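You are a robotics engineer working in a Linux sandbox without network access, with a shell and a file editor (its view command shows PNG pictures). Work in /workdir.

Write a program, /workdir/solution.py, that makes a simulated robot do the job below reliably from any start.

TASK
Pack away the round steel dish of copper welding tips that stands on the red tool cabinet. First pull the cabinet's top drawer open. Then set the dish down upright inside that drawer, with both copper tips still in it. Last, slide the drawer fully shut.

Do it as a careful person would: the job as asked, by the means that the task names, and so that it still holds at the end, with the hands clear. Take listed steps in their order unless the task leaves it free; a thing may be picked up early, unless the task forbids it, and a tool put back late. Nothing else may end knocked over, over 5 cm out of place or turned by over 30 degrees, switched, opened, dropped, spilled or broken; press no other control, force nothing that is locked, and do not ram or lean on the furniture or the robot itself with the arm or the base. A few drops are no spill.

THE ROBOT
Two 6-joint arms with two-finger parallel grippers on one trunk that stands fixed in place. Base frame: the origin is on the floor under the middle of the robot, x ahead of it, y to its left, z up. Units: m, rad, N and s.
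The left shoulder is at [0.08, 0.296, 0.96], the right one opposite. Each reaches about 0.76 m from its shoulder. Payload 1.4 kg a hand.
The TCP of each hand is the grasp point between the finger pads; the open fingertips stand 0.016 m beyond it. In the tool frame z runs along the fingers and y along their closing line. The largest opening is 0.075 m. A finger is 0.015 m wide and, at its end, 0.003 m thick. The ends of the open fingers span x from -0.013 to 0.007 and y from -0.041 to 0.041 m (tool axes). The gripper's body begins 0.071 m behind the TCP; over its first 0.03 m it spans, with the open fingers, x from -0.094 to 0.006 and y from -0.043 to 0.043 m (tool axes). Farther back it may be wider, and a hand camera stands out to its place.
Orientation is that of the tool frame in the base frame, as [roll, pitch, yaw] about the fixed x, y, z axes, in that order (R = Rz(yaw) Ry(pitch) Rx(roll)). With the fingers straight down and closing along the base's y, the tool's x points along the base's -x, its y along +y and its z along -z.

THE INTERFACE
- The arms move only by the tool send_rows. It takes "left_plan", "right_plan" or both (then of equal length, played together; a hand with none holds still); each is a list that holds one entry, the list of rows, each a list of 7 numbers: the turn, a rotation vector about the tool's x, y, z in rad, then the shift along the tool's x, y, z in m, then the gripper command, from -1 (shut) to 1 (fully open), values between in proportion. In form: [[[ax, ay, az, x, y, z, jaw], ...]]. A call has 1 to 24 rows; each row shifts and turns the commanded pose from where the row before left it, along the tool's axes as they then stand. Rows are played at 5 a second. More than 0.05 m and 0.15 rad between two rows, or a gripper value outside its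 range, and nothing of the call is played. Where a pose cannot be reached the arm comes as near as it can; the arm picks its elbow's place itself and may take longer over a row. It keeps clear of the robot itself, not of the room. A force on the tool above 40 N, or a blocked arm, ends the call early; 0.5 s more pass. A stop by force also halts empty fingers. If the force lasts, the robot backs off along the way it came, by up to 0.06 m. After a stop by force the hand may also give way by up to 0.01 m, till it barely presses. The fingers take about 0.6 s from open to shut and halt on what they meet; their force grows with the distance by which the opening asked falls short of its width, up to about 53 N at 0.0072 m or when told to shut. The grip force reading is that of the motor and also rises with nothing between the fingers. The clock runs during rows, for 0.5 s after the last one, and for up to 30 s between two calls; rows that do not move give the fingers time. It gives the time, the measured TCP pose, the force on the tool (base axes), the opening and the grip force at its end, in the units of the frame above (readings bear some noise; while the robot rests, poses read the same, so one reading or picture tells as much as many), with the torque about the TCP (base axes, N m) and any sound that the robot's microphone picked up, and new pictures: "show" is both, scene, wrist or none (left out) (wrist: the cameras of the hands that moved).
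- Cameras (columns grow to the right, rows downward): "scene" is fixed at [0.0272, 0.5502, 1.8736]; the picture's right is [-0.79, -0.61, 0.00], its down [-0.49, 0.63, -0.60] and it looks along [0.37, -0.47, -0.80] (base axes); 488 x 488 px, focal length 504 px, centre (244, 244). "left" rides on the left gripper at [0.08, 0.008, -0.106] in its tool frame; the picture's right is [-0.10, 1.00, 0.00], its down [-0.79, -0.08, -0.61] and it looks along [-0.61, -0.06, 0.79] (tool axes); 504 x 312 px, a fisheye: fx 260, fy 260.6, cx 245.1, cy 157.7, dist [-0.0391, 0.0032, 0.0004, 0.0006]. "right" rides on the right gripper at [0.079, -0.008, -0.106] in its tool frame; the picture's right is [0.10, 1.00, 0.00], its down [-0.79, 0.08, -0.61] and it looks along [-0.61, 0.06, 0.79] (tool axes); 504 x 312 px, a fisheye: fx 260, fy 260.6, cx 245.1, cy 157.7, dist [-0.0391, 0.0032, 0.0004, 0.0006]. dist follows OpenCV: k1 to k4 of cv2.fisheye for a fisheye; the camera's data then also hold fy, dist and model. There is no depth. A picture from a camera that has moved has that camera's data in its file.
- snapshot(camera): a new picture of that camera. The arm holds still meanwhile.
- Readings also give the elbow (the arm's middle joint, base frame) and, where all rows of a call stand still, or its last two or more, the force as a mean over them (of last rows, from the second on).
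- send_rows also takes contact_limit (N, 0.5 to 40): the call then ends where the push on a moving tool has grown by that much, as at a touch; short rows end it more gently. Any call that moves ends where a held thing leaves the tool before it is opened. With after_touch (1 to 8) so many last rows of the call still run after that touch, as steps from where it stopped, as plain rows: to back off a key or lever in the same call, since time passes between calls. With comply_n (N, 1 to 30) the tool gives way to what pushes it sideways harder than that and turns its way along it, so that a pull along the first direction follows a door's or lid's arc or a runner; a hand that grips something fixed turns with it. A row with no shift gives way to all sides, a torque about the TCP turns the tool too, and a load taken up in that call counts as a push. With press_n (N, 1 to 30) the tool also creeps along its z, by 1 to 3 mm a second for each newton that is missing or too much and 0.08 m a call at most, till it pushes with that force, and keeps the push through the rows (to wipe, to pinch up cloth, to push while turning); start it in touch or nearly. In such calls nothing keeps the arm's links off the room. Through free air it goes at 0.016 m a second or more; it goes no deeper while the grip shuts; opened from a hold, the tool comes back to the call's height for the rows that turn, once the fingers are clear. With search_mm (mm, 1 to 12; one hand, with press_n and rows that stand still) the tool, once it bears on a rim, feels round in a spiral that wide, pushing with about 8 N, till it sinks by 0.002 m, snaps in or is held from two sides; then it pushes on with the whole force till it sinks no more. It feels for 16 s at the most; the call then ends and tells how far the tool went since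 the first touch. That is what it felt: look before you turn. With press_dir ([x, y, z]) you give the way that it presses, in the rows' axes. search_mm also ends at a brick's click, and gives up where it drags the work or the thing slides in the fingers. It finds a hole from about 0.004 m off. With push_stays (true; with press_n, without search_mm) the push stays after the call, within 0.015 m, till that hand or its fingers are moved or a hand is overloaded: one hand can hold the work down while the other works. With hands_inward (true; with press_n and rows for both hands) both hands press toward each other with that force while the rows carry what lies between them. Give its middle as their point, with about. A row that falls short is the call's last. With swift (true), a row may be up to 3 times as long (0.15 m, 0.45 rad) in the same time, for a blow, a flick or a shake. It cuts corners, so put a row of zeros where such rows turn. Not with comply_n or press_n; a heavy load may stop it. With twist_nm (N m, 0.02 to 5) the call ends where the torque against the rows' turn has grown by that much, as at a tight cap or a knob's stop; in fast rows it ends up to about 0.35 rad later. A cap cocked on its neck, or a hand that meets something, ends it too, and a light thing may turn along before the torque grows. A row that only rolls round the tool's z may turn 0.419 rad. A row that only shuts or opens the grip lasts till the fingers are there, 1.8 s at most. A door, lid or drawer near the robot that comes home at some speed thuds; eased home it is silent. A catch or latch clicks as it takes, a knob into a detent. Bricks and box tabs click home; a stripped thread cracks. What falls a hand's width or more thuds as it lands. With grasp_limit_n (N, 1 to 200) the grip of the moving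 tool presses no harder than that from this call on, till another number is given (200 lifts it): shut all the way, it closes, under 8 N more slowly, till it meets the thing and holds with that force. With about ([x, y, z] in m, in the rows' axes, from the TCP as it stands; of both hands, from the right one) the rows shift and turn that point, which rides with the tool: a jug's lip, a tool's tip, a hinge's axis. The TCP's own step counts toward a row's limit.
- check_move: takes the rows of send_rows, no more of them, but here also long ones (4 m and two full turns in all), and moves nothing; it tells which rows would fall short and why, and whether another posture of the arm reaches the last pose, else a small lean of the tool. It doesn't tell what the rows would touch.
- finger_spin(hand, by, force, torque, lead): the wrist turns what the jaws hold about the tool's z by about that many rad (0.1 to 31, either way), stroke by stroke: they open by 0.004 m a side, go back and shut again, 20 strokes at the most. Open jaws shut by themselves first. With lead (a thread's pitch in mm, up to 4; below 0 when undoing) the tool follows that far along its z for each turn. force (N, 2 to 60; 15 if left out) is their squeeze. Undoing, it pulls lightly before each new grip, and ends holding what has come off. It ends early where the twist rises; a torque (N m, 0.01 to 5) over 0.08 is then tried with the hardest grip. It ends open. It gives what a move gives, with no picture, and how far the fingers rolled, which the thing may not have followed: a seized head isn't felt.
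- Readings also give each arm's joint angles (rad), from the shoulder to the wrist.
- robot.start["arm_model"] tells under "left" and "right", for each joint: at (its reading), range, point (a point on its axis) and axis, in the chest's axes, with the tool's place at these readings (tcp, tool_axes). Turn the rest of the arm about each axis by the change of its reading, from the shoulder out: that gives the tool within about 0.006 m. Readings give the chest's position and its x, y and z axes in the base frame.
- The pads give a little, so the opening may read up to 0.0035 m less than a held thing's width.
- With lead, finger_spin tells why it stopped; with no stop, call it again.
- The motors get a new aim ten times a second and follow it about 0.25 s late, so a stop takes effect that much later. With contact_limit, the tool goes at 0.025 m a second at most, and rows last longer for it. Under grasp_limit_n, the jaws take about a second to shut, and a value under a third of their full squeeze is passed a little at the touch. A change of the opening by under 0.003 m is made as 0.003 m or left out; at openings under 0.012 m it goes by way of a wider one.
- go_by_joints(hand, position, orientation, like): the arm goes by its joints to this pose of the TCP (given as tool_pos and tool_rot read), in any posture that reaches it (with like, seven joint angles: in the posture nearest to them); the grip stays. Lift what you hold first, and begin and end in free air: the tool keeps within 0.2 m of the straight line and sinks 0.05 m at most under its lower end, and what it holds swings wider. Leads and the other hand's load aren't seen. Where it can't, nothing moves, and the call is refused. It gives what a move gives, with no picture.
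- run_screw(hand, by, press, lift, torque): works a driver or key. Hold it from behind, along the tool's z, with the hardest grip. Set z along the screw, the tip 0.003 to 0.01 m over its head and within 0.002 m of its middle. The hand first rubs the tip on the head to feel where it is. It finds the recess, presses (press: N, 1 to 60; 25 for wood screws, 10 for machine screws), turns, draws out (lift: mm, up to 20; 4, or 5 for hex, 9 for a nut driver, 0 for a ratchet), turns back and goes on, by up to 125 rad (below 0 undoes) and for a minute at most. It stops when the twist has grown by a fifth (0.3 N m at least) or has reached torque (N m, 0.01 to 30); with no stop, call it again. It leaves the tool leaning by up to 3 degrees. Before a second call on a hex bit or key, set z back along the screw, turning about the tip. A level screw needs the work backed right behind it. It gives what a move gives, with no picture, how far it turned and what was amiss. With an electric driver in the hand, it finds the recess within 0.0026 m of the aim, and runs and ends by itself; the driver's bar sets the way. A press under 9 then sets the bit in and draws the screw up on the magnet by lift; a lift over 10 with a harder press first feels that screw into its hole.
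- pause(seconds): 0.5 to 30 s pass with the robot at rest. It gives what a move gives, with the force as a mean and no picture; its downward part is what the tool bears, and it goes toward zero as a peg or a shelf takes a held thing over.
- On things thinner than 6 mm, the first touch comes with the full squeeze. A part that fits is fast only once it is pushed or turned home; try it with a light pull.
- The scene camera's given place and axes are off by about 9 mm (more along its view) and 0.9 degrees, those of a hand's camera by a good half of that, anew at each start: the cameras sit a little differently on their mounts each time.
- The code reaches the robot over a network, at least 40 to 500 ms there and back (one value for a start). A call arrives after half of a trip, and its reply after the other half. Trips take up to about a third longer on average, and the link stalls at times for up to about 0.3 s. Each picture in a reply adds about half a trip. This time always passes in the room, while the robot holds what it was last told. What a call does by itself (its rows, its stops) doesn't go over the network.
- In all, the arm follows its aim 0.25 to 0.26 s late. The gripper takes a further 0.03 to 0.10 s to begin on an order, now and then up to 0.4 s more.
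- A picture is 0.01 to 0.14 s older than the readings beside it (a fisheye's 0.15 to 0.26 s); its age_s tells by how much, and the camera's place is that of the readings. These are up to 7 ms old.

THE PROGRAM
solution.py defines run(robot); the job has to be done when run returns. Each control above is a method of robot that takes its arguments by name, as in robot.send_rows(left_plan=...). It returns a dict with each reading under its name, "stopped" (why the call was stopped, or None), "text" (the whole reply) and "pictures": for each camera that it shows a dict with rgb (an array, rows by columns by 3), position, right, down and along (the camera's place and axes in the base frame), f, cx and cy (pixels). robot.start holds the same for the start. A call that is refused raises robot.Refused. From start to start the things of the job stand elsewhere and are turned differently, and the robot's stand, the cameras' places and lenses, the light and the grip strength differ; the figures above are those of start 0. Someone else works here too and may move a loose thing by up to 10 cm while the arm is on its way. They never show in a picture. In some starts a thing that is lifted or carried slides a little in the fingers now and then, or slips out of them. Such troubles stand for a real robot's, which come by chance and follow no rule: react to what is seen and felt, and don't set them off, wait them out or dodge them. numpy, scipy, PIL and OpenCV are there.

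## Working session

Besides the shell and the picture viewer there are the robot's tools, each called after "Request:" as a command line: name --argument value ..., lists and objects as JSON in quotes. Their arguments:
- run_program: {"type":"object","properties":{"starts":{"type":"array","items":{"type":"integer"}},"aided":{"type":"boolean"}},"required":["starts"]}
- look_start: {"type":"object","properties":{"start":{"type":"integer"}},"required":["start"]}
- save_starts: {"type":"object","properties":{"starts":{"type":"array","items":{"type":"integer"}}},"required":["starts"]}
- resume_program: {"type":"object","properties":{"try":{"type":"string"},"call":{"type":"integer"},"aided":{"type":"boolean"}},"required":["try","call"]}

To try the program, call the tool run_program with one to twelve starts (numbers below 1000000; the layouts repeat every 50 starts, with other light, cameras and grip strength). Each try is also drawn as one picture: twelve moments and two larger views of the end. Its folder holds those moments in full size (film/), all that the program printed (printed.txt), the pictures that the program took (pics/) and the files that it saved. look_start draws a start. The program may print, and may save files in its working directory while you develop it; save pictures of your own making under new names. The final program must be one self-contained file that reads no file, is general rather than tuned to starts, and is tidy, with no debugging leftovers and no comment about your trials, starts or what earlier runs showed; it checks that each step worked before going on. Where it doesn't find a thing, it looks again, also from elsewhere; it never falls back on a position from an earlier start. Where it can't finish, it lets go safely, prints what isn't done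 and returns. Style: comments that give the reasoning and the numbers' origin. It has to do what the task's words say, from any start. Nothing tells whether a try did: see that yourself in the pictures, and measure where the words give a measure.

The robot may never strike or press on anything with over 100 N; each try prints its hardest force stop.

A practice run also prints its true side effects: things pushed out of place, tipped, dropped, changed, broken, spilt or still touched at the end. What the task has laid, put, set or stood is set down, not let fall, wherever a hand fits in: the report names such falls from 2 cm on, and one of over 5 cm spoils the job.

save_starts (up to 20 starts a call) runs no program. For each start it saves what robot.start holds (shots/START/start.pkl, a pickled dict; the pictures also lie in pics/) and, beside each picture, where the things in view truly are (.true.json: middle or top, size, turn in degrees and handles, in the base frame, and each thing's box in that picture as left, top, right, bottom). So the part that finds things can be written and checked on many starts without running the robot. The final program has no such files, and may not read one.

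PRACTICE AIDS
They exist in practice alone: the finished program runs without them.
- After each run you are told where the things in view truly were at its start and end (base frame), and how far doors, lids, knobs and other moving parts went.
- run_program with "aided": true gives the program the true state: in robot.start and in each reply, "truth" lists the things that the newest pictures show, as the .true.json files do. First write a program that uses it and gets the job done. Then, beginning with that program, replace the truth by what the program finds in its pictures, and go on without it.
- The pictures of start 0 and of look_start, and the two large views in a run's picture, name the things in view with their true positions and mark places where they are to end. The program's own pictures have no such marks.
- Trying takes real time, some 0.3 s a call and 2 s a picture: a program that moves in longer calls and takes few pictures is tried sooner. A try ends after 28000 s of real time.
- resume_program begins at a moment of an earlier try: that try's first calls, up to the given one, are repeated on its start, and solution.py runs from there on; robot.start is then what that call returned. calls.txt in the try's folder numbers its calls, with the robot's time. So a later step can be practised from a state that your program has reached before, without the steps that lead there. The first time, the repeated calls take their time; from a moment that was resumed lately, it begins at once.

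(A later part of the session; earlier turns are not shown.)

```bash
cd /workdir && cat src/p3_arm.py
```

```text
# ---------------------------------------------------------------------------------------------
# Moving an arm
# ---------------------------------------------------------------------------------------------

# Link sizes and joint ranges, from robot.start["arm_model"]. The six joints are counted as: swing,
# shoulder, elbow (0 = stretched), wrist pitch, wrist yaw (0 = straight) and roll.
SHOULDER_OFFSET, UPPER_ARM, FOREARM, WRIST_LINK = 0.020, 0.264, 0.2522, 0.074
FOREARM_CRANK = 0.2402
WRIST_IN_TOOL = np.array([-0.044, 0, -0.1665])
JOINT_LOW = np.array([-2.58, -1.535, 0, -1.535, -1.535, -2.059])
JOINT_HIGH = np.array([2.58, 2.059, 2.814, 1.535, 1.535, 2.059])


def slack(joints):
    """About how far (m) the tool could be off this posture before a joint meets its limit."""
    elbow = joints[..., 2]
    to_stretched = np.sign(elbow) * (UPPER_ARM + FOREARM) * (1 - np.cos(elbow / 2))
    to_limit = np.minimum(joints - JOINT_LOW, JOINT_HIGH - joints).min(-1)
    return np.minimum(to_stretched, 0.1 * to_limit)


def straight_path(start, end, count):
    share = np.linspace(0, 1, count + 1)[:, None]
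    twist = turn_of(start[:3, :3].T @ end[:3, :3])
    return pose(start[:3, :3] @ turn(share * twist), start[:3, 3] + share * (end - start)[:3, 3])


def gripper_balls(opening):
    """Balls (x, y, z, radius in tool axes) that cover fingers, gripper body, motor and camera."""
    balls = [[-0.044, 0, -0.130, 0.036], [0.040, 0, -0.125, 0.010], [0.086, 0, -0.113, 0.020]]
    for side in (-1, 1):
        balls += [[x, side * (opening / 2 + y), z, radius] for x, y, z, radius in (
            (-0.003, 0.001, 0.010, 0.006), (-0.008, 0.002, -0.012, 0.009), (-0.010, 0.008, -0.045, 0.017),
            (-0.042, 0.004, -0.046, 0.012))]
        balls += [[x, side * 0.030, -0.086, 0.022] for x in (-0.014, -0.074)]
    return np.array(balls)


class Arm:
    """One arm with its camera. Poses are true ones in the cabinet's frame, as far as known."""

    def __init__(self, robot, side, cabinet):
        self.robot, self.side, self.cabinet = robot, side, cabinet
        joint_points = np.array(robot.start["arm_model"][side]["point"]) + robot.start["chest position"]
        self.foot = np.r_[joint_points[0, :2], joint_points[1, 2]]
        self.jaw = 1.0
        self.error = np.zeros(6)        # turn and shift from the read pose to the true one
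        self.take(robot.start)
        view = View(robot.start["pictures"][side])
        self.given_mount = inverse(cabinet @ self.read) @ view.pose
        self.finger_edges = []
        self.learn_mount(view)

    def take(self, reply):
        self.reply = reply
        rotation = Rotation.from_euler("xyz", reply[f"{self.side}_tool_rot"]).as_matrix()
        self.read = inverse(self.cabinet) @ pose(rotation, reply[f"{self.side}_tool_pos"])
        self.force = np.array(reply[f"{self.side}_contact_force"]) @ self.cabinet[:3, :3]
        self.opening = reply[f"{self.side}_width"]

    @property
    def tool(self):
        return nudged(self.read, self.error, self.read[:3, 3])

    def joints(self, tool):
        """Closed-form inverse kinematics, elbow up. Out of reach shows as a negative elbow."""
        read = self.cabinet @ pose(turn(-self.error[:3]) @ tool[..., :3, :3], tool[..., :3, 3] - self.error[3:])
        x, z = read[..., :3, 0], read[..., :3, 2]
        wrist = read[..., :3, 3] + read[..., :3, :3] @ WRIST_IN_TOOL - self.foot
        out = unit(wrist * [1, 1, 0])
        link = (np.arctan2((z * out).sum(-1), z[..., 2]) + 0.6) % (2 * np.pi) - 0.6    # from straight up
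        far = (wrist * out).sum(-1) - SHOULDER_OFFSET - WRIST_LINK * np.sin(link)
        high = wrist[..., 2] - WRIST_LINK * np.cos(link)
        cosine = (far ** 2 + high ** 2 - UPPER_ARM ** 2 - FOREARM ** 2) / (2 * UPPER_ARM * FOREARM)
        elbow = np.arccos(np.clip(cosine, -1, 1)) - np.arccosh(np.maximum(cosine, 1))
        shoulder = np.arctan2(far, high) - np.arctan2(FOREARM * np.sin(elbow), UPPER_ARM + FOREARM * np.cos(elbow))
        unrolled_x = np.cos(link)[..., None] * out - np.sin(link)[..., None] * UP
        return np.stack([np.arctan2(out[..., 1], out[..., 0]), shoulder, elbow,
                         link - shoulder - elbow - FOREARM_CRANK,
                         np.arcsin(np.clip((z * np.cross(UP, out)).sum(-1), -1, 1)),
                         np.arctan2((x * np.cross(z, unrolled_x)).sum(-1), (x * unrolled_x).sum(-1))], -1)

    def skeleton(self, joints):
        """For a stack of postures: the tool poses, and centres and radii of balls on the links."""
        swing, shoulder, elbow, pitch, yaw, roll = joints.T[..., None]
        out = (np.cos(swing) * U + np.sin(swing) * V) @ self.cabinet[:3, :3]

        def leaning(angle):
            return np.sin(angle) * out + np.cos(angle) * UP

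        link = shoulder + elbow + pitch + FOREARM_CRANK
        start = self.shoulder + SHOULDER_OFFSET * out
        bend = start + UPPER_ARM * leaning(shoulder)
        end = bend + FOREARM * leaning(shoulder + elbow)
        wrist = end + WRIST_LINK * leaning(link)
        unrolled_x = leaning(link + np.pi / 2)
        z = np.cos(yaw) * leaning(link) + np.sin(yaw) * np.cross(UP, out)
        x = np.cos(roll) * unrolled_x + np.sin(roll) * np.cross(z, unrolled_x)
        rotation = np.stack([x, np.cross(z, x), z], -1)
        tool = pose(turn(self.error[:3]) @ rotation, wrist - rotation @ WRIST_IN_TOOL + self.error[3:])
        centres = [(start + bend) / 2, bend, (2 * bend + end) / 3, (bend + 2 * end) / 3, end, wrist,
                   wrist - 0.06 * unrolled_x]
        return tool, np.stack(centres, 1), np.array([0.045, 0.06, 0.06, 0.05, 0.042, 0.04, 0.04])

    @property
    def shoulder(self):
        return transform(inverse(self.cabinet), [self.foot])[0]

    def balls(self, joints, opening):
        tool, centres, radii = self.skeleton(joints)
        gripper = gripper_balls(opening)
        return np.concatenate([centres, transform(tool, gripper[:, :3])], 1), np.r_[radii, gripper[:, 3]]

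    def play(self, path, **options):
        """Make the steps between the path's poses. False if the robot cut them short."""
        steps = inverse(path[:-1]) @ path[1:]
        moves = np.c_[turn_of(steps[:, :3, :3]), steps[:, :3, 3], np.full(len(steps), self.jaw)]
        # The robot shifts along the axes that it reads, not along the true ones.
        read_axes = turn(-self.error[:3]) @ path[:-1, :3, :3]
        moves[:, 3:6] = (np.diff(path[:, :3, 3], axis=0)[:, None] @ read_axes)[:, 0]
        for first in range(0, len(moves), 24):
            self.take(self.robot.send_rows(**{f"{self.side}_plan": [moves[first:first + 24].tolist()]}, **options))
            if self.reply["stopped"]:
                print(f"{self.side} hand stopped: {self.reply['stopped']}")
                return False
        return True

    def wait(self, rows=1, **options):
        return self.play(np.array([self.tool] * (rows + 1)), **options)

    def set_opening(self, opening, **options):
        self.jaw = float(np.clip(2 * opening / FULL_OPENING - 1, -1, 1))
        return self.wait(**options)

    def line(self, target, step=0.015, **options):
        """Go straight to the target, by at most `step` a row (5 rows a second)."""
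        move = inverse(self.tool) @ target
        length = max(np.linalg.norm(move[:3, 3]), 0.25 * np.linalg.norm(turn_of(move[:3, :3])))
        return self.play(straight_path(self.tool, target, int(length / step) + 1), **options)

    def settle(self, target, tolerance=0.003):
        """Joint friction leaves the tool up to 2 cm short: send what is missing till it is there."""
        for _ in range(6):
            if np.linalg.norm((target - self.tool)[:3, 3]) < tolerance:
                return True
            if np.linalg.norm(self.force) > 22 or not self.line(target):       # more than friction
                return False
        return np.linalg.norm((target - self.tool)[:3, 3]) < 3 * tolerance

    def swing(self, postures):
        """Go through the postures joint by joint, at up to 0.035 m and 0.13 rad a row."""
        postures = [self.joints(self.tool), *postures]
        fine = self.skeleton(np.vstack([np.linspace(a, b, 300) for a, b in zip(postures, postures[1:])]))[0]
        steps = inverse(fine[:-1]) @ fine[1:]
        rows = np.r_[0, np.cumsum(np.maximum(np.linalg.norm(steps[:, :3, 3], axis=1) / 0.035,
                                             np.linalg.norm(turn_of(steps[:, :3, :3]), axis=1) / 0.12))]
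        return self.play(fine[np.searchsorted(rows, np.linspace(0, rows[-1], int(rows[-1]) + 2))])

    def learn_mount(self, view):
        """The fingers stay put in the picture while the background changes, so pictures add up."""
        self.finger_edges.append(view.edge_directions())
        self.mount = fit_camera_mount(view, np.mean(self.finger_edges, axis=0), self.given_mount)

    def snapshot(self):
        """A picture from this hand, posed in the cabinet's frame and with the gripper left out."""
        self.wait()         # the picture is up to 0.26 s old: the arm must have been still that long
        view = View(self.robot.snapshot(camera=self.side)["pictures"][self.side])
        if self.opening > FULL_OPENING - 0.001:
            self.learn_mount(view)
        view.pose = self.tool @ self.mount
        hide_gripper(view, self.tool, self.opening)
        return view

    def locate(self, view, opened):
        """Correct the hand's pose by the cabinet's edges in its picture. False if too few show."""
        if fit_to_cabinet(view, opened, self.tool[:3, 3], np.r_[[0.04] * 3, [0.012] * 3], [40, 25, 12, 6, 3]) < 30:
            view.pose = self.tool @ self.mount
            return False
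        tool = view.pose @ inverse(self.mount)
        self.error = np.r_[turn_of(tool[:3, :3] @ self.read[:3, :3].T), (tool - self.read)[:3, 3]]
        return True


# ---------------------------------------------------------------------------------------------
# Planning
# ---------------------------------------------------------------------------------------------

# The robot's cross beam and mast in the base frame, measured in the scene camera's pictures.
BEAM = box((-0.16, 0.16), (-0.43, 0.43), (0, 0.85))
MAST = box((-0.12, 0.03), (-0.05, 0.05), (0, 2))


def box_distance(points, boxes):
    """Distance from each point to the nearest box; negative inside."""
    beyond = np.maximum(boxes[:, 0] - points[..., None, :], points[..., None, :] - boxes[:, 1])
    return (np.linalg.norm(np.maximum(beyond, 0), axis=-1) + np.minimum(beyond.max(-1), 0)).min(-1)


class Room:
    """What the arms have to keep clear of."""

    def __init__(self, cabinet, arms):
        self.cabinet, self.arms = cabinet, arms
        self.opened = 0.0
        self.loose = {}         # boxes round the loose things, by name

    def boxes(self, opened, without):
        width = (-PANEL_HALF_WIDTH, PANEL_HALF_WIDTH)
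        out = (FRONT - opened, FRONT)
        boxes = [box((FRONT, BACK), (-0.42, 0.42), (0, LIP_Z)),     # with room for its side handle
                 box((PULL_FRONT, FRONT), width, (0, PULL_TOP - DRAWER_PITCH)),
                 box(out, width, (PANEL_BOTTOM, DRAWER_FLOOR)),
                 box((FRONT, PANEL_BACK), width, (PANEL_BOTTOM, PANEL_TOP)) - opened * U]
        for side in (-1, 1):
            boxes += [box(out, (side * DRAWER_HALF_WIDTH, side * PANEL_HALF_WIDTH), (PANEL_BOTTOM, PANEL_TOP)),
                      box((-0.02, 1), (side * 0.47, side * 2), (0, 2))]     # other furniture stands alongside
        named = {"pull": box((PULL_FRONT, FRONT), width, (PULL_BOTTOM, PULL_TOP)) - opened * U, **self.loose}
        return np.array(boxes + [outline for name, outline in named.items() if name != without])

    def gaps(self, arm, joints, opening=FULL_OPENING, opened=None, without=None):
        """For each posture and each ball of the arm, the distance to the nearest other thing."""
        centres, radii = arm.balls(joints, opening)
        distance = np.minimum(box_distance(centres, self.boxes(self.opened if opened is None else opened, without)),
                              box_distance(transform(self.cabinet, centres), np.array([BEAM, MAST])))
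        for other in self.arms:
            if other is not arm:
                others, other_radii = other.balls(other.joints(other.tool)[None], FULL_OPENING)
                apart = np.linalg.norm(centres[:, :, None] - others[0], axis=-1) - other_radii
                distance = np.minimum(distance, apart.min(-1) - 0.02)       # either pose may be off
        return distance - radii

    def strain(self, arm, tools, **setting):
        """How poor each tool pose is: 0 if well within reach and 4 cm clear of everything, and
        infinite if out of reach or in contact."""
        joints = arm.joints(tools)
        spare = slack(joints)
        cost = np.where(spare > 0.001, 4 * (1 - ramp(spare, 0, 0.025)) ** 2, np.inf)
        reached = np.isfinite(cost)
        if reached.any():
            gaps = self.gaps(arm, joints[reached], **setting)
            cost[reached] += np.where(gaps.min(1) > 0, ((1 - ramp(gaps, 0, 0.04)) ** 3).sum(1), np.inf)
        return cost

    def travel(self, arm, target):
        """Move an empty hand to the target by the shortest way that keeps 4 cm from everything,
        or as much as the two ends leave: directly or by way of one other posture."""
        start, end = arm.joints(arm.tool), arm.joints(target)
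        random = np.random.default_rng(0)
        detours = random.normal(size=(400, 6)) * random.uniform(0, 0.6, (400, 1))
        vias = np.clip(start + (end - start) * random.uniform(size=(400, 1)) + detours, JOINT_LOW + 0.15, JOINT_HIGH - 0.15)
        vias[0] = (start + end) / 2
        ways = np.concatenate([np.linspace(start, vias, 16), np.linspace(vias, end, 16)])
        gaps = np.array([self.gaps(arm, postures).min(1) for postures in ways])
        length = np.linalg.norm(vias - start, axis=1) + np.linalg.norm(end - vias, axis=1)
        best = np.argmin(length * (1 + 5 * (np.maximum(1 - gaps / 0.04, 0) ** 2).mean(0))
                         - 100 * np.minimum(gaps.min(0), 0.04))
        if gaps[:, best].min() < min(0.01, gaps[0, 0], gaps[-1, 0]) - 0.003:
            raise Trouble(f"the {arm.side} arm has no free way")
        if not arm.swing([vias[best], end]):
            raise Trouble(f"the {arm.side} arm met something on its way")

    def free_travel(self):
        """How far the drawer can come out before its front meets the robot's own beam."""
        pulls = np.arange(0, 0.375, 0.002)
        front = level_grid(FRONT - pulls, np.linspace(-PANEL_HALF_WIDTH, PANEL_HALF_WIDTH, 64), PANEL_BOTTOM)
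        blocked = box_distance(transform(self.cabinet, front), BEAM[None]).min(1) < 0
        return pulls[blocked.argmax()] if blocked.any() else pulls[-1]


def axes_from(fingers, closing):
    closing = unit(closing - fingers * (fingers * closing).sum(-1, keepdims=True))
    return np.stack([np.cross(closing, fingers), closing, fingers], -1)


def wall_grips(azimuth, slant, roll, lean):
    """Tool poses, in the dish's frame, that pinch its wall at that azimuth. `slant` swings the
    fingers along the wall, `lean` lays them flatter than the wall, `roll` picks the camera's side."""
    outward = np.c_[np.cos(azimuth), np.sin(azimuth), 0 * azimuth]
    flare, slant = (WALL_FLARE + lean)[:, None], slant[:, None]
    down = -np.sin(flare) * outward - np.cos(flare) * UP
    normal = np.cos(flare) * outward - np.sin(flare) * UP
    fingers = np.cos(slant) * down + np.sin(slant) * np.cross(UP, outward)
    return pose(axes_from(fingers, roll[:, None] * normal), 0.068 * outward + 0.034 * UP)
```

```bash
cd /workdir && cat src/p4_job.py && cat src/p9_debug.py && cat vis.py dev.py
```

```text
# ---------------------------------------------------------------------------------------------
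# The job
# ---------------------------------------------------------------------------------------------

WANTED_TRAVEL = 0.28
LEAST_TRAVEL = 0.19         # the panel, the dish and 1 cm before and behind it
PINCH_OPENING = 0.034       # round the dish's wall: wider, and the lower fingertip meets the lip
PULL_GRIP_DEPTH = 0.008     # of the TCP; leaves the fingertips 9 mm short of the drawer's front


class Job:
    def __init__(self, robot):
        self.robot = robot
        view = View(robot.start["pictures"]["scene"])
        cabinet = find_cabinet(view)
        self.scene_pose = view.pose
        self.arms = [Arm(robot, side, cabinet) for side in ("left", "right")]
        self.room = Room(cabinet, self.arms)
        self.puller = None      # the arm that holds the drawer's pull
        self.dish = None
        self.note_dish(self.spot_dish(view))

    # --- looking ---

    def scene(self):
        view = View(self.robot.snapshot(camera="scene")["pictures"]["scene"])
        view.pose = self.scene_pose
        return view

    def spot_dish(self, view):
        """Search the mat and the open drawer for the standing dish; None if it does not show."""
        guesses = [seek_dish(view, (FRONT + 0.03, BACK - 0.05), (-0.29, 0.29), MAT_Z)]
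        if self.room.opened > 0.1:
            guesses.append(seek_dish(view, (PANEL_BACK + 0.06 - self.room.opened, FRONT), (-0.24, 0.24), DRAWER_FLOOR))
        doubt = [0.001] * 3 + [0.003, 0.003, 0.0005] if view.fisheye is None else [0.015, 0.015, 0.001, 0.005, 0.005, 0.003]
        dish, support = max((fit_dish(view, guess, doubt) for guess in guesses), key=lambda fit: fit[1])
        return pose(position=dish[:3, 3]) if support > 0.3 else None

    def note_dish(self, dish):
        self.dish = dish
        if dish is None:
            self.room.loose["dish"] = box((FRONT, BACK), (-HALF_WIDTH, HALF_WIDTH), (MAT_Z, MAT_Z + RIM_Z))
        else:
            across = (-RIM_RADIUS, RIM_RADIUS)
            self.room.loose["dish"] = box(across, across, (0, RIM_Z)) + dish[:3, 3]

    def park(self, arm):
        """Fold the arm up over its shoulder, out of the drawer's way and the scene camera's."""
        now = arm.joints(arm.tool)
        postures = np.array([[swing, -0.3, 1.65, 0.8, 0, now[5]] for swing in np.linspace(-1.5, 1.5, 31)])
        centres, radii = arm.balls(postures, FULL_OPENING)
        watched = level_grid(np.linspace(-0.2, 0.25, 5), np.linspace(-0.2, 0.2, 5), MAT_Z).reshape(-1, 3)
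        eye = self.scene_pose[:3, 3]
        off_sight = np.linalg.norm(np.cross(centres[:, :, None] - eye, unit(watched - eye)), axis=-1)
        hidden = (off_sight < radii[:, None]).any(1).mean(1)
        tools = arm.skeleton(postures)[0]
        cost = self.room.strain(arm, tools) + 10 * hidden + 0.3 * np.abs(postures[:, 0] - now[0])
        self.room.travel(arm, tools[cost.argmin()])

    # --- the drawer ---

    def plan_pull(self, goal):
        """The arm and the level grip on the pull with which the whole stroke goes most easily."""
        v, yaw, dip, roll = combinations(np.linspace(-0.24, 0.24, 17), np.radians(np.arange(-30, 31, 10)),
                                         np.radians([0, 8]), [-1, 1])
        fingers = np.c_[np.cos(dip) * np.cos(yaw), np.cos(dip) * np.sin(yaw), -np.sin(dip)]
        grips = pose(axes_from(fingers, roll[:, None] * UP), PULL_GRIP_DEPTH * U + v[:, None] * V + PULL_Z * UP)
        costs = []
        for arm in self.arms:
            cost = 3 * yaw ** 2 + 2 * dip + 4 * v ** 2
            for opened in np.linspace(self.room.opened, goal, 3):
                for back in (0, 0.05):
                    cost = cost + self.room.strain(arm, backed_off(shifted(grips, -opened * U), back), opened=opened, without="pull")
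            costs.append(cost)
        if not np.isfinite(np.min(costs)):
            raise Trouble("neither hand reaches the drawer's pull over its stroke")
        arm, best = np.unravel_index(np.argmin(costs), np.shape(costs))
        return self.arms[arm], shifted(grips[best], -self.room.opened * U)

    def take_pull(self, goal):
        arm, grip = self.plan_pull(goal)
        arm.jaw = 1
        self.room.travel(arm, backed_off(grip, 0.075 if self.room.opened < 0.1 else 0.05))
        for _ in range(3):
            if arm.locate(arm.snapshot(), self.room.opened):
                arm.settle(backed_off(grip, 0.04), 0.006)
                arm.locate(arm.snapshot(), self.room.opened)
                arm.settle(grip, 0.004)
                arm.set_opening(0, grasp_limit_n=200)
                if 0.018 < arm.opening < 0.033:
                    self.puller = arm
                    return
                arm.set_opening(FULL_OPENING)
            arm.line(backed_off(grip, 0.05))
        raise Trouble("the fingers do not get hold of the drawer's pull")

    def leave_pull(self):
        arm, self.puller = self.puller, None
        arm.set_opening(FULL_OPENING)
        arm.settle(backed_off(arm.tool, 0.05), 0.008)

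    def slide_drawer(self, goal):
        arm = self.puller
        shut_at = arm.tool[0, 3] + self.room.opened
        arm.line(shifted(arm.tool, (self.room.opened - goal) * U), 0.01)
        self.room.opened = shut_at - arm.tool[0, 3]
        arm.line(shifted(arm.tool, np.clip(self.room.opened - goal, -0.02, 0.02) * U), 0.004)
        self.room.opened = shut_at - arm.tool[0, 3]

    def open_drawer(self):
        goal = min(WANTED_TRAVEL, self.room.free_travel() - 0.01)
        for arm in self.arms:
            self.park(arm)
        self.take_pull(goal)
        self.slide_drawer(goal)

    def shut_drawer(self):
        if self.puller is None:
            self.take_pull(0)
        self.slide_drawer(0.02)
        self.slide_drawer(-0.01)
        self.room.opened = 0
        self.leave_pull()

    # --- the dish ---

    def plan_set_down(self, arm, grip):
        """The cost and the dish pose of the easiest place in the drawer for this grip."""
        v, yaw = combinations(np.linspace(-0.19, 0.19, 11), np.radians(np.arange(0, 360, 10)))
        middle = (PANEL_BACK - self.room.opened + FRONT) / 2
        dishes = pose(turn(yaw[:, None] * UP), middle * U + v[:, None] * V + DRAWER_FLOOR * UP)
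        tools = dishes @ grip
        cost = (2 * self.room.strain(arm, tools, opening=0.02, without="dish")
                + self.room.strain(arm, backed_off(tools, 0.04), opening=0.02, without="dish")
                + self.room.strain(arm, shifted(tools, (LIP_Z + 0.02 - DRAWER_FLOOR) * UP), opening=0, without="dish")
                + 0.5 * (1 - np.cos(yaw)) + 3 * v ** 2)
        return cost.min(), dishes[cost.argmin()]

    def plan_pick(self, leans):
        """The arm, the grip (in the dish's frame) and its lean that serve best, or None."""
        azimuth, slant, roll, lean = combinations(np.radians(np.arange(0, 360, 7.5)), np.radians(np.arange(-20, 21, 10)),
                                                  [-1, 1], np.radians(leans))
        grips = wall_grips(azimuth, slant, roll, lean)
        tools = self.dish @ grips
        plans = []
        for arm in self.arms:
            cost = (self.room.strain(arm, tools, opening=PINCH_OPENING, without="dish")
                    + self.room.strain(arm, backed_off(tools, 0.06), without="dish") / 2
                    + 4 * slant ** 2 + 10 * lean + (arm is self.puller))
            for side in (-1, 1):
                for best in np.argsort(np.where(roll == side, cost, np.inf))[:6]:
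                    if np.isfinite(cost[best]):
                        plans.append((cost[best] + self.plan_set_down(arm, grips[best])[0], arm, grips[best], lean[best]))
        plans = [plan for plan in plans if np.isfinite(plan[0])]
        return min(plans, key=lambda plan: plan[0])[1:] if plans else None

    def look_at_dish(self, arm):
        view = arm.snapshot()
        arm.locate(view, self.room.opened)
        self.note_dish(self.spot_dish(view))

    def held_dish(self, arm, grip):
        view = arm.snapshot()
        dish, support = fit_dish(view, arm.tool @ inverse(grip), [0.1, 0.1, 0.1, 0.004, 0.004, 0.004], arm.tool[:3, 3])
        return inverse(dish) @ arm.tool

    def stow_dish(self):
        arm, grip, lean = self.plan_pick([0, 5, 10, 15])
        self.room.travel(arm, backed_off(self.dish @ grip, 0.06))
        self.look_at_dish(arm)
        arm.set_opening(PINCH_OPENING)
        arm.settle(backed_off(self.dish @ grip, 0.035))
        self.look_at_dish(arm)
        arm.settle(self.dish @ grip, 0.002)
        self.look_at_dish(arm)
        arm.set_opening(0.012)
        arm.set_opening(0)
        self.held_dish(arm, grip)
        arm.settle(shifted(arm.tool, 0.025 * UP), 0.005)
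        grip = self.held_dish(arm, grip)
        self.scene()
        place = self.plan_set_down(arm, grip)[1]
        arm.settle(shifted(place, (LIP_Z + 0.02 - DRAWER_FLOOR) * UP) @ grip, 0.005)
        arm.locate(arm.snapshot(), self.room.opened)
        arm.settle(shifted(place, 0.02 * UP) @ grip, 0.005)
        arm.locate(arm.snapshot(), self.room.opened)
        grip = self.held_dish(arm, grip)
        for _ in range(8):
            arm.line(shifted(arm.tool, -0.004 * UP))
        self.scene()
        arm.set_opening(0.02)
        arm.line(backed_off(arm.tool, 0.05))
        self.look_at_dish(arm)
        self.park(arm)


def run(robot):
    job = Job(robot)
    job.open_drawer()
    job.stow_dish()
    job.shut_drawer()


# ======== debug tail (development only) ========
import pickle as _pk, functools as _ft
np.set_printoptions(precision=1, suppress=True, linewidth=220)
_V=[]
def _mm(x): return np.round(np.asarray(x)*1e3).astype(int)
def _wrap(owner,name,after):
    f=getattr(owner,name) if owner else globals()[name]
    @_ft.wraps(f)
    def g(*a,**k):
        r=f(*a,**k);after(r,*a,**k);return r
    if owner: setattr(owner,name,g)
    else: globals()[name]=g
def _play(r,a,path,**k):
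    print('   . %s t%.0f'%(a.side[0],a.reply['time']),'d',_mm((path[-1]-path[0])[:3,3]),'at',_mm(a.tool[:3,3]),'F',np.round(a.force).astype(int),'w%.1f g%.0f'%(a.opening*1e3,a.reply[a.side+'_gripper_force']),'sl',_mm(slack(a.joints(a.tool))),[l for l in a.reply['text'].split('\n') if not l.startswith(('left','right','chest','time'))] or '')
_wrap(Arm,'play',_play)
def _vi(r,v,p): v.n=len(_V);v.pic=p;v.fits=[];v.op=None;v.truth=_T[0];_V.append(v)
_T=[None]
_wrap(View,'__init__',_vi)
def _fc(r,v,op,*a): v.op=op;v.agree=r
_wrap(None,'fit_to_cabinet',_fc)
def _sn(v,a): v.side=a.side;v.mount=a.mount;v.read=a.read;v.pose0=v.pose;v.opening=a.opening;v.err=a.error
_wrap(Arm,'snapshot',_sn)
_wrap(Arm,'locate',lambda r,a,v,op,*x,**k:print('locate #%d'%v.n,a.side,r,v.agree,'rot',np.degrees(a.error[:3]),'pos',_mm(a.error[3:]),'mount',(a.mount-a.given_mount)[:3,3]*1e3))
def _fd(r,v,g,*a,**k): v.fits.append(r);print('fit_dish #%d'%v.n,_mm(r[0][:3,3]),'tilt',np.degrees(r[0][:2,2]),'support %.2f'%r[1])
_wrap(None,'fit_dish',_fd)
def _gs(g):
    o=unit(g[:3,3]*[1,1,0]);y=g[:3,1]*np.sign(g[:3,1]@o);t=np.cross(UP,o)
    return 'r%.1f z%.1f az%.0f flare%.1f twist%.1f slant%.1f roll%d'%(g[:3,3]@o*1e3,g[2,3]*1e3,np.degrees(np.arctan2(o[1],o[0])),-np.degrees(np.arcsin(y[2])),np.degrees(np.arcsin(y@t)),np.degrees(np.arcsin(g[:3,2]@t)),np.sign(g[:3,1]@o))
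_wrap(Job,'plan_pick',lambda r,*a,**k:print('plan_pick',r and (r[0].side,_gs(r[1]))))
_wrap(Job,'held_dish',lambda r,*a,**k:print('held',None if r is None else _gs(r)))
_wrap(Job,'plan_pull',lambda r,j,g:print('plan_pull',g,r[0].side,_mm(r[1][:3,3]),'z',r[1][:3,2]*100,'y',r[1][2,1].round()))
_wrap(Job,'slide_drawer',lambda r,j,*g,**k:print('slid',g,r,round(j.room.opened,4)))
_run=run
class _Spy:
    def __init__(s,r): s.r=r;s.start=r.start;s.Refused=r.Refused;s.C=None;s.tr(r.start)
    def __getattr__(s,n): return getattr(s.r,n)
    def snapshot(s,**k): o=s.r.snapshot(**k);s.tr(o);return o
    def tr(s,o):
        t=o.get('truth')
        if not t: return
        t=t['things'] if isinstance(t,dict) else t;out=[]
        for x in t:
            if x['name']=='top tool cabinet drawer':
                out.append('open %.4f'%x['now'])
                if s.C is None: a=unit(-np.array(x['axis']));s.C=pose(np.c_[a,np.cross(UP,a),UP],np.array(x['handles'][0])*[1,1,0])
        for x in t:
            if x['name'] in('steel parts dish','new contact tip'): out.append('%s %s %s'%(x['name'][-4:],_mm(transform(inverse(s.C),[x['centre']])[0]),x['tilt'] if 'dish' in x['name'] else ''))
        if out!=_T[0]: print('TRUTH',*out)
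        _T[0]=out
def run(robot):
    try: _run(_Spy(robot))
    finally: _pk.dump([{k:(x.astype(np.uint8) if k=='usable' else x) for k,x in v.__dict__.items() if k!='rgb'} for v in _V],open('views.pkl','wb'))
import time,sys,pickle,glob
from dev import start,cabT,truth,mont,loadpic
exec(open('src/p1_base.py').read()+open('src/p2_vision.py').read())
np.set_printoptions(precision=1,suppress=True,linewidth=200)
def draw(v,op=0,dish=None,z=1.,gam=.7,txt=''):
    im=(255*(v.rgb[:,:,::-1]/255)**gam*(.6+.4*v.usable[...,None])).astype(np.uint8);im=cv2.resize(im,None,fx=z,fy=z,interpolation=cv2.INTER_CUBIC)
    def dots(P,c):
        if len(P):
          for q in v.project(P): cv2.circle(im,tuple(np.clip((q+.5)*z,-9,9999).astype(int).tolist()),1,c,-1)
    if op is not None: dots(paint_edges(v,op)[0],(255,0,0));dots(match_paint_edges(v,op,2)[0],(0,255,0))
    if dish is not None: dots(transform(dish,ring(RIM_RADIUS,RIM_Z,48)[0]),(0,255,255));dots(transform(dish,ring(BOWL_RADIUS,BOWL_Z,24)[0]),(255,255,0))
    cv2.putText(im,txt,(3,14),0,.5,(0,255,255),1)
    return im
def views(r):
    out=[]
    for d in pickle.load(open(sorted(glob.glob('runs/'+r+'*'))[-1]+'/views.pkl','rb')):
        v=View(d['pic']);v.__dict__.update(d);v.usable=v.usable.astype(np.float32);out.append(v)
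    return out
def sheet(ims,n,f='pics/z.png'):
    h=max(i.shape[0] for i in ims);w=max(i.shape[1] for i in ims)
    mont([cv2.copyMakeBorder(i,0,h-i.shape[0],0,w-i.shape[1],0) for i in ims],n,f)
if __name__=='__main__':
    Vs=views(sys.argv[1]);z=float(sys.argv[3]);sel=[Vs[int(a)] for a in sys.argv[4:]] or Vs[3:];mixed=len({v.fisheye is None for v in sel})>1
    sheet([draw(v,v.op,max(v.fits,key=lambda f:f[1])[0] if v.fits else None,z*(312/488 if mixed and v.fisheye is None else 1),txt='#%d'%v.n) for v in sel],int(sys.argv[2]))
import pickle,json,glob,numpy as np,cv2
from lst import truth
def start(s): return pickle.load(open(f'shots/{s}/start.pkl','rb'))
def cabT(s):
    dr=truth(s%50)['top tool cabinet drawer'];h=np.array(dr['handles'][0]);a=-np.array(dr['axis']);a/=np.linalg.norm(a)
    T=np.eye(4);T[:3,0]=a;T[:3,1]=[-a[1],a[0],0];T[:2,3]=h[:2];return T
def camT(p):
    T=np.eye(4);R=np.c_[p['right'],p['down'],p['along']];u,_,v=np.linalg.svd(R);T[:3,:3]=u@v;T[:3,3]=p['position'];return T
def ap(T,P): return np.asarray(P)@T[:3,:3].T+T[:3,3]
def proj(p,P,T=None):
    Q=ap(np.linalg.inv(camT(p) if T is None else T),P)
    if p.get('model')=='fisheye':
        r=np.hypot(Q[...,0],Q[...,1])+1e-12;t=np.arctan2(r,Q[...,2]);k=p['dist'];t2=t*t
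        s=t*(1+t2*(k[0]+t2*(k[1]+t2*(k[2]+t2*k[3]))))/r
    else: s=1/np.maximum(Q[...,2],1e-6)
    return np.stack([p['cx']+p['f']*s*Q[...,0],p['cy']+p.get('fy',p['f'])*s*Q[...,1]],-1)
def rect(p,T,z,u=(-.1,.6),v=(-.45,.45),res=.002,C=None):
    U,V=np.meshgrid(np.arange(u[1],u[0],-res),np.arange(v[1],v[0],-res),indexing='ij')
    px=proj(p,ap(T,np.stack([U,V,U*0+z],-1)),C).astype(np.float32)
    return cv2.remap(p['rgb'][:,:,::-1].copy(),px[...,0],px[...,1],cv2.INTER_CUBIC)
def loadpic(f):
    p=json.load(open(f[:-4]+'.json'));p['rgb']=cv2.imread(f)[:,:,::-1].copy();return p
def mont(ims,n,f):
    ims=list(ims)
    while len(ims)%n: ims.append(ims[0]*0)
    cv2.imwrite(f,np.vstack([np.hstack(ims[i:i+n]) for i in range(0,len(ims),n)]))
```

View /workdir/pics/z.png

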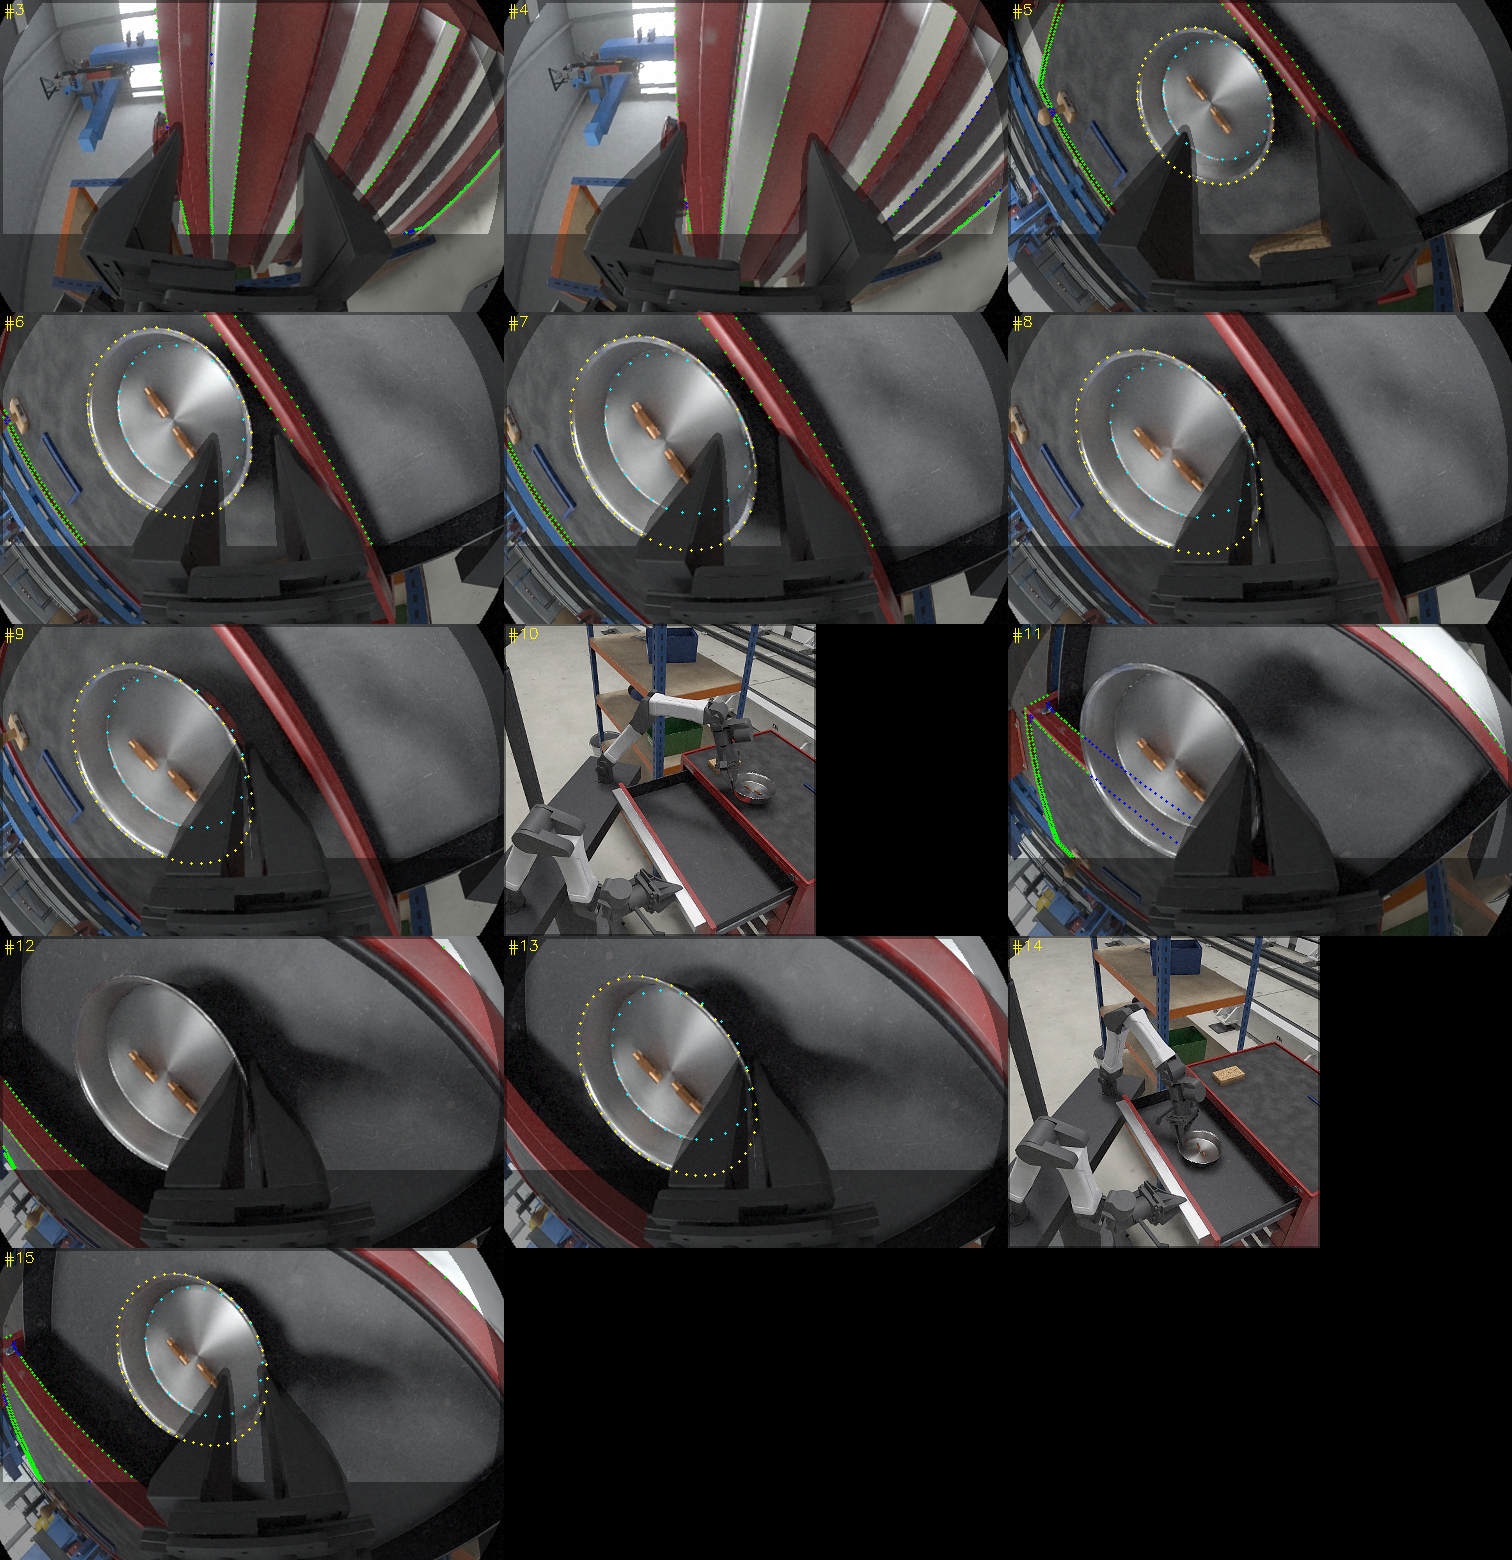

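```bash
cd /workdir && ls runs/ runs/008*/ && cut -c1-170 runs/008*/printed.txt
```

```text
runs/:
002_start1
005_start5
006_start5
007_start39
008_start5

runs/008_start5/:
calls.txt
film
film.png
pics
printed.txt
solution.py
views.pkl
TRUTH open 0.0000 dish [112   1 981] 0  tip [112  21 977]   tip [112 -19 977] 
fit_dish #0 [111   1 960] tilt [-0. -0.] support 0.47
   . l t4 d [ 42 -66 173] at [ -89  185 1057] F [-2  2 -5] w75.0 g0 sl 73 
   . r t6 d [-13  13 177] at [-456 -200 1063] F [ 3 -1  1] w75.0 g0 sl 72 
plan_pull 0.278 right [   8 -180  912] z [ 97.5  17.2 -13.9] y -1.0
   . r t11 d [ 390    7 -140] at [ -66 -192  924] F [-6  2  2] w75.0 g0 sl 40 
   . r t12 d [0 0 0] at [ -66 -192  924] F [-4  2  1] w75.0 g0 sl 39 
TRUTH open 0.0000 dish [112   1 981] 0  tip [112 -19 977]   tip [112  21 977] 
locate #3 right True 192 rot [1.5 1.5 1.5] pos [ -2 -13 -13] mount [ 2.1  0.5 -1.3]
   . r t14 d [37 18  6] at [ -30 -187  923] F [-8  3  3] w75.0 g0 sl 39 
   . r t14 d [0 0 0] at [ -29 -186  923] F [-6  3  0] w75.0 g0 sl 39 
locate #4 right True 118 rot [1.1 1.2 1.3] pos [ -2 -12 -14] mount [ 2.1  0.5 -1.2]
   . r t16 d [ 37   6 -10] at [   8 -182  914] F [-4  1 -1] w75.0 g0 sl 40 
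   . r t18 d [0 0 0] at [   8 -181  914] F [-6  1  0] w27.2 g52 sl 40 
   . r t24 d [-278    0    0] at [-269 -186  909] F [ 5 -5 -2] w27.0 g51 sl 24 
   . r t25 d [-1  0  0] at [-269 -186  909] F [ 6 -5 -4] w27.0 g51 sl 24 
slid (np.float64(0.278),) None 0.2777
plan_pick ('left', 'r68.0 z34.0 az150 flare18.0 twist-0.0 slant10.0 roll1')
   . l t30 d [ 131 -132   -7] at [  40   50 1061] F [-6  6 -5] w75.0 g0 sl 17 
   . l t31 d [0 0 0] at [  40   50 1061] F [-3  4 -3] w75.0 g0 sl 17 
TRUTH open 0.2771 dish [112   1 981] 0  tip [112  21 977]   tip [112 -19 977] 
locate #5 left True 138 rot [-2.7 -2.4 -4. ] pos [-4 -2  9] mount [-2.7 -0.1 -0.3]
fit_dish #5 [110   2 962] tilt [-0.5  0.2] support 0.53
fit_dish #5 [ -7 -16 852] tilt [ 0.2 -0. ] support 0.12
   . l t33 d [0 0 0] at [  36   48 1070] F [-3  3 -2] w33.4 g0 sl 17 
   . l t34 d [  9  -2 -41] at [  44   46 1033] F [1 0 2] w33.4 g0 sl 14 
   . l t35 d [ 1  0 -4] at [  45   46 1028] F [-2  2  0] w33.4 g0 sl 14 
   . l t36 d [0 0 0] at [  45   46 1028] F [-2  2 -1] w33.4 g0 sl 14 
TRUTH open 0.2773 dish [112   1 981] 0  tip [112  21 977]   tip [112 -19 977] 
locate #6 left True 111 rot [-2.9 -2.4 -4.1] pos [-3 -2  6] mount [-2.7 -0.1 -0.3]
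fit_dish #6 [111   2 960] tilt [-0.5  0.2] support 0.60
fit_dish #6 [-30 183 853] tilt [ 0.1 -0.4] support 0.16
   . l t38 d [  6 -10 -31] at [ 54  39 996] F [-5  5 -1] w33.4 g0 sl 13 
   . l t39 d [-2 -2 -2] at [ 54  36 994] F [1 0 2] w33.4 g0 sl 13 
   . l t40 d [-2  0 -1] at [ 51  35 991] F [-3  5 -2] w33.4 g0 sl 13 
   . l t41 d [1 1 2] at [ 52  36 989] F [-5  5 -3] w33.4 g0 sl 13 
   . l t42 d [-1  0  4] at [ 52  36 991] F [ 3 -3  2] w33.4 g0 sl 14 
   . l t42 d [0 0 3] at [ 52  37 993] F [-4  3 -2] w33.4 g0 sl 14 
   . l t43 d [0 0 0] at [ 52  37 993] F [-2  3 -2] w33.4 g0 sl 14 
TRUTH open 0.2776 dish [112   1 981] 0  tip [112  21 977]   tip [112 -19 977] 
locate #7 left True 85 rot [-2.9 -2.2 -4.1] pos [-3 -2  7] mount [-2.7 -0.1 -0.3]
fit_dish #7 [111   3 959] tilt [-0.3  0.2] support 0.53
fit_dish #7 [-47 179 852] tilt [0.3 0.2] support 0.12
   . l t45 d [0 0 0] at [ 52  37 995] F [-3  2 -2] w12.5 g0 sl 13 
   . l t46 d [0 0 0] at [ 52  35 996] F [-1  0  0] w5.9 g51 sl 13 
   . l t47 d [0 0 0] at [ 52  35 996] F [0 0 0] w5.9 g51 sl 13 
TRUTH open 0.2776 dish [117   4 983] 3  tip [114  25 979]   tip [128 -11 980] 
fit_dish #8 [115   4 961] tilt [0.7 3.2] support 0.47
held r69.1 z35.8 az149 flare16.9 twist-6.5 slant9.1 roll1
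   . l t49 d [ 0  0 25] at [  44   44 1007] F [-10   9  -9] w5.7 g51 sl 12 
   . l t50 d [  9 -10  14] at [  53   36 1016] F [ 7 -8  1] w5.7 g51 sl 13 
   . l t50 d [ 0 -1  5] at [  52   34 1015] F [  9 -10   2] w5.7 g50 sl 13 
   . l t51 d [0 0 6] at [  53   35 1018] F [ 4 -4 -1] w5.7 g51 sl 14 
   . l t52 d [0 0 0] at [  53   35 1018] F [ 5 -5 -2] w5.7 g51 sl 14 
TRUTH open 0.2776 dish [ 117    6 1001] 4  tip [114  26 997]   tip [129  -8 997] 
fit_dish #9 [115   5 981] tilt [2.9 2.2] support 0.44
held r69.9 z35.5 az150 flare19.3 twist-7.3 slant9.2 roll1
   . l t56 d [-195   19    3] at [-139   58 1019] F [ 4 -5 -1] w5.7 g52 sl 29 
   . l t57 d [-3 -4  2] at [-142   58 1022] F [-2  4 -5] w5.7 g52 sl 29 
   . l t58 d [0 0 0] at [-142   58 1022] F [-1  3 -5] w5.7 g51 sl 29 
TRUTH open 0.2776 dish [ -98    4 1007] 0  tip [ -91   24 1004]   tip [ -94  -13 1004] 
locate #11 left True 155 rot [-3.  -1.7 -3.8] pos [-5 -4  3] mount [-2.7 -0.1 -0.3]
   . l t60 d [   3   -2 -112] at [-140   44  915] F [ 0 -2 -1] w5.7 g52 sl 29 
   . l t61 d [-2 10 -7] at [-144   54  901] F [ 1 -3 -2] w5.7 g51 sl 29 
   . l t62 d [2 0 6] at [-143   54  903] F [ 0  0 -4] w5.7 g51 sl 30 
   . l t63 d [0 0 0] at [-143   54  904] F [ 1 -3 -4] w5.7 g51 sl 30 
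TRUTH open 0.2776 dish [-98   2 890] 1  tip [-91  23 887]   tip [-94 -15 886] 
locate #12 left True 49 rot [-3.1 -1.5 -4.4] pos [-6 -5  4] mount [-2.7 -0.1 -0.3]
   . l t64 d [0 0 0] at [-144   54  904] F [ 0 -3 -4] w5.7 g50 sl 30 
fit_dish #13 [-98   0 867] tilt [-0.  -0.3] support 0.42
held r70.7 z37.5 az150 flare19.0 twist-7.8 slant9.8 roll1
   . l t66 d [ 0  0 -4] at [-143   52  904] F [ 2 -3 -3] w5.7 g51 sl 30 
   . l t66 d [ 0  0 -4] at [-143   53  901] F [ 0 -3 -2] w5.7 g51 sl 29 
   . l t67 d [ 0  0 -4] at [-143   52  900] F [-2  3 -3] w5.7 g51 sl 30 
   . l t68 d [ 0  0 -4] at [-142   51  899] F [-1 -1  0] w5.7 g51 sl 30 
   . l t69 d [ 0  0 -4] at [-141   51  894] F [-3  4 -2] w5.7 g51 sl 30 
   . l t70 d [ 0  0 -4] at [-141   50  892] F [-2  1  0] w5.7 g51 sl 30 
   . l t71 d [ 0  0 -4] at [-141   51  888] F [-2  0 -1] w5.7 g51 sl 30 
   . l t72 d [ 0  0 -4] at [-141   51  885] F [-1  0  0] w5.7 g51 sl 30 
TRUTH open 0.2776 dish [-95  -1 874] 1  tip [-88  19 870]   tip [-91 -18 870] 
   . l t73 d [0 0 0] at [-140   44  889] F [-1  0  0] w19.8 g0 sl 30 
   . l t74 d [-4 19 46] at [-142   59  932] F [-1  0 -4] w19.8 g0 sl 31 
   . l t75 d [0 0 0] at [-142   59  932] F [-1 -1 -3] w19.8 g0 sl 31 
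TRUTH open 0.2776 dish [-95  -1 873] 0  tip [-87  18 870]   tip [-91 -18 870] 
locate #15 left True 133 rot [-3.  -1.9 -4.1] pos [-7 -5  5] mount [-2.7 -0.1 -0.3]
fit_dish #15 [  87 -185  958] tilt [ 0.4 -1.4] support 0.29
fit_dish #15 [-97  -3 851] tilt [-0.2  0.2] support 0.45
   . l t78 d [  7  53 169] at [-136  113 1104] F [-2  0 -5] w19.8 g0 sl 32 
   . r t85 d [258   0   0] at [ -18 -181  913] F [-9  2  1] w27.0 g51 sl 42 
   . r t86 d [6 0 0] at [ -12 -181  914] F [-9  3  1] w27.0 g51 sl 42 
slid (0.02,) None 0.0202
right hand stopped: stopped in row 4 (right hand): the force on the tool passed its limit at 46 N (the readings are from after the stop); the commanded pose is now the me
   . r t88 d [30  0  0] at [   9 -181  915] F [ 8 -4  0] w26.6 g51 sl 42 ['heard: click', 'stops so far: 1, the hardest at 46 N', 'stopped in row 4 (right hand): the forc
right hand stopped: stopped in row 3 (right hand): the force on the tool passed its limit at 40 N (the readings are from after the stop); the commanded pose is now the me
   . r t89 d [10  0  0] at [   9 -181  915] F [0 0 0] w26.2 g52 sl 43 ['stops so far: 2, the hardest at 46 N', 'stopped in row 3 (right hand): the force on the tool passe
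slid (-0.01,) None -0.0001
   . r t90 d [0 0 0] at [   8 -182  913] F [-4  0  0] w74.5 g0 sl 42 ['stops so far: 2, the hardest at 46 N']
   . r t92 d [-49 -10   5] at [ -38 -190  908] F [ 7 -1 -3] w74.5 g0 sl 42 ['stops so far: 2, the hardest at 46 N']
   . r t92 d [-3 -1 11] at [ -41 -190  916] F [ 6 -1 -2] w74.5 g0 sl 42 ['stops so far: 2, the hardest at 46 N']
```

```bash
cd /workdir && cat lst.py && python3 - <<'E'
import json
t=json.load(open('shots/5/pics/000_scene.true.json')) if __import__('os').path.exists('shots/5/pics/000_scene.true.json') else None
import glob
print(glob.glob('shots/5/**/*',recursive=True))
names=set()
for f in glob.glob('shots/*/**/*.true.json',recursive=True):
    t=json.load(open(f));t=t['things'] if isinstance(t,dict) else t
    for x in t: names.add(x['name'])
print(names)
E
```

```text
import pickle,json,sys,glob,numpy as np
def truth(s):
    th={}
    for c in ('scene','left','right'):
        for t in json.load(open(f'shots/{s}/pics/000_{c}.true.json'))['things']:
            th[t['name']]=t
    return th
if __name__=='__main__':
  for s in sorted(int(p.split('/')[1]) for p in glob.glob('shots/*')):
    d=pickle.load(open(f'shots/{s}/start.pkl','rb'))
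    th=truth(s)
    p=d['pictures']['scene']
    dr=th['top tool cabinet drawer'];h=np.array(dr['handles'][0]);a=-np.array(dr['axis']);a/=np.linalg.norm(a);l=np.array([-a[1],a[0],0])
    di=np.array(th['steel parts dish']['centre'])
    f=lambda q:(round(float((q-h)@a),3),round(float((q-h)@l),3))
    print(s,'L',np.round(d['left_tool_pos'],2),'R',np.round(d['right_tool_pos'],2),'h',h[:2],round(np.degrees(np.arctan2(a[1],a[0]))),'dish',di[:2],f(di),'Lsh',f(np.array([.06,.3,0])),'Rsh',f(np.array([.06,-.3,0])), 'dL %.2f dR %.2f'%(np.hypot(*(di[:2]-[.06,.3])),np.hypot(*(di[:2]-[.06,-.3]))))
['shots/5/start.pkl', 'shots/5/pics', 'shots/5/pics/000_scene.png', 'shots/5/pics/000_left.json', 'shots/5/pics/000_left.png', 'shots/5/pics/000_scene.json', 'shots/5/pics/000_scene.true.json', 'shots/5/pics/000_right.true.json', 'shots/5/pics/000_right.png', 'shots/5/pics/000_left.true.json', 'shots/5/pics/000_right.json']
{'ink pad', 'top tool cabinet drawer', 'rubber stamp', 'vice jaw', 'parts bin', 'new contact tip', 'second tool cabinet drawer', 'third tool cabinet drawer', 'vice handle', 'sanding block', 'steel parts dish'}
```

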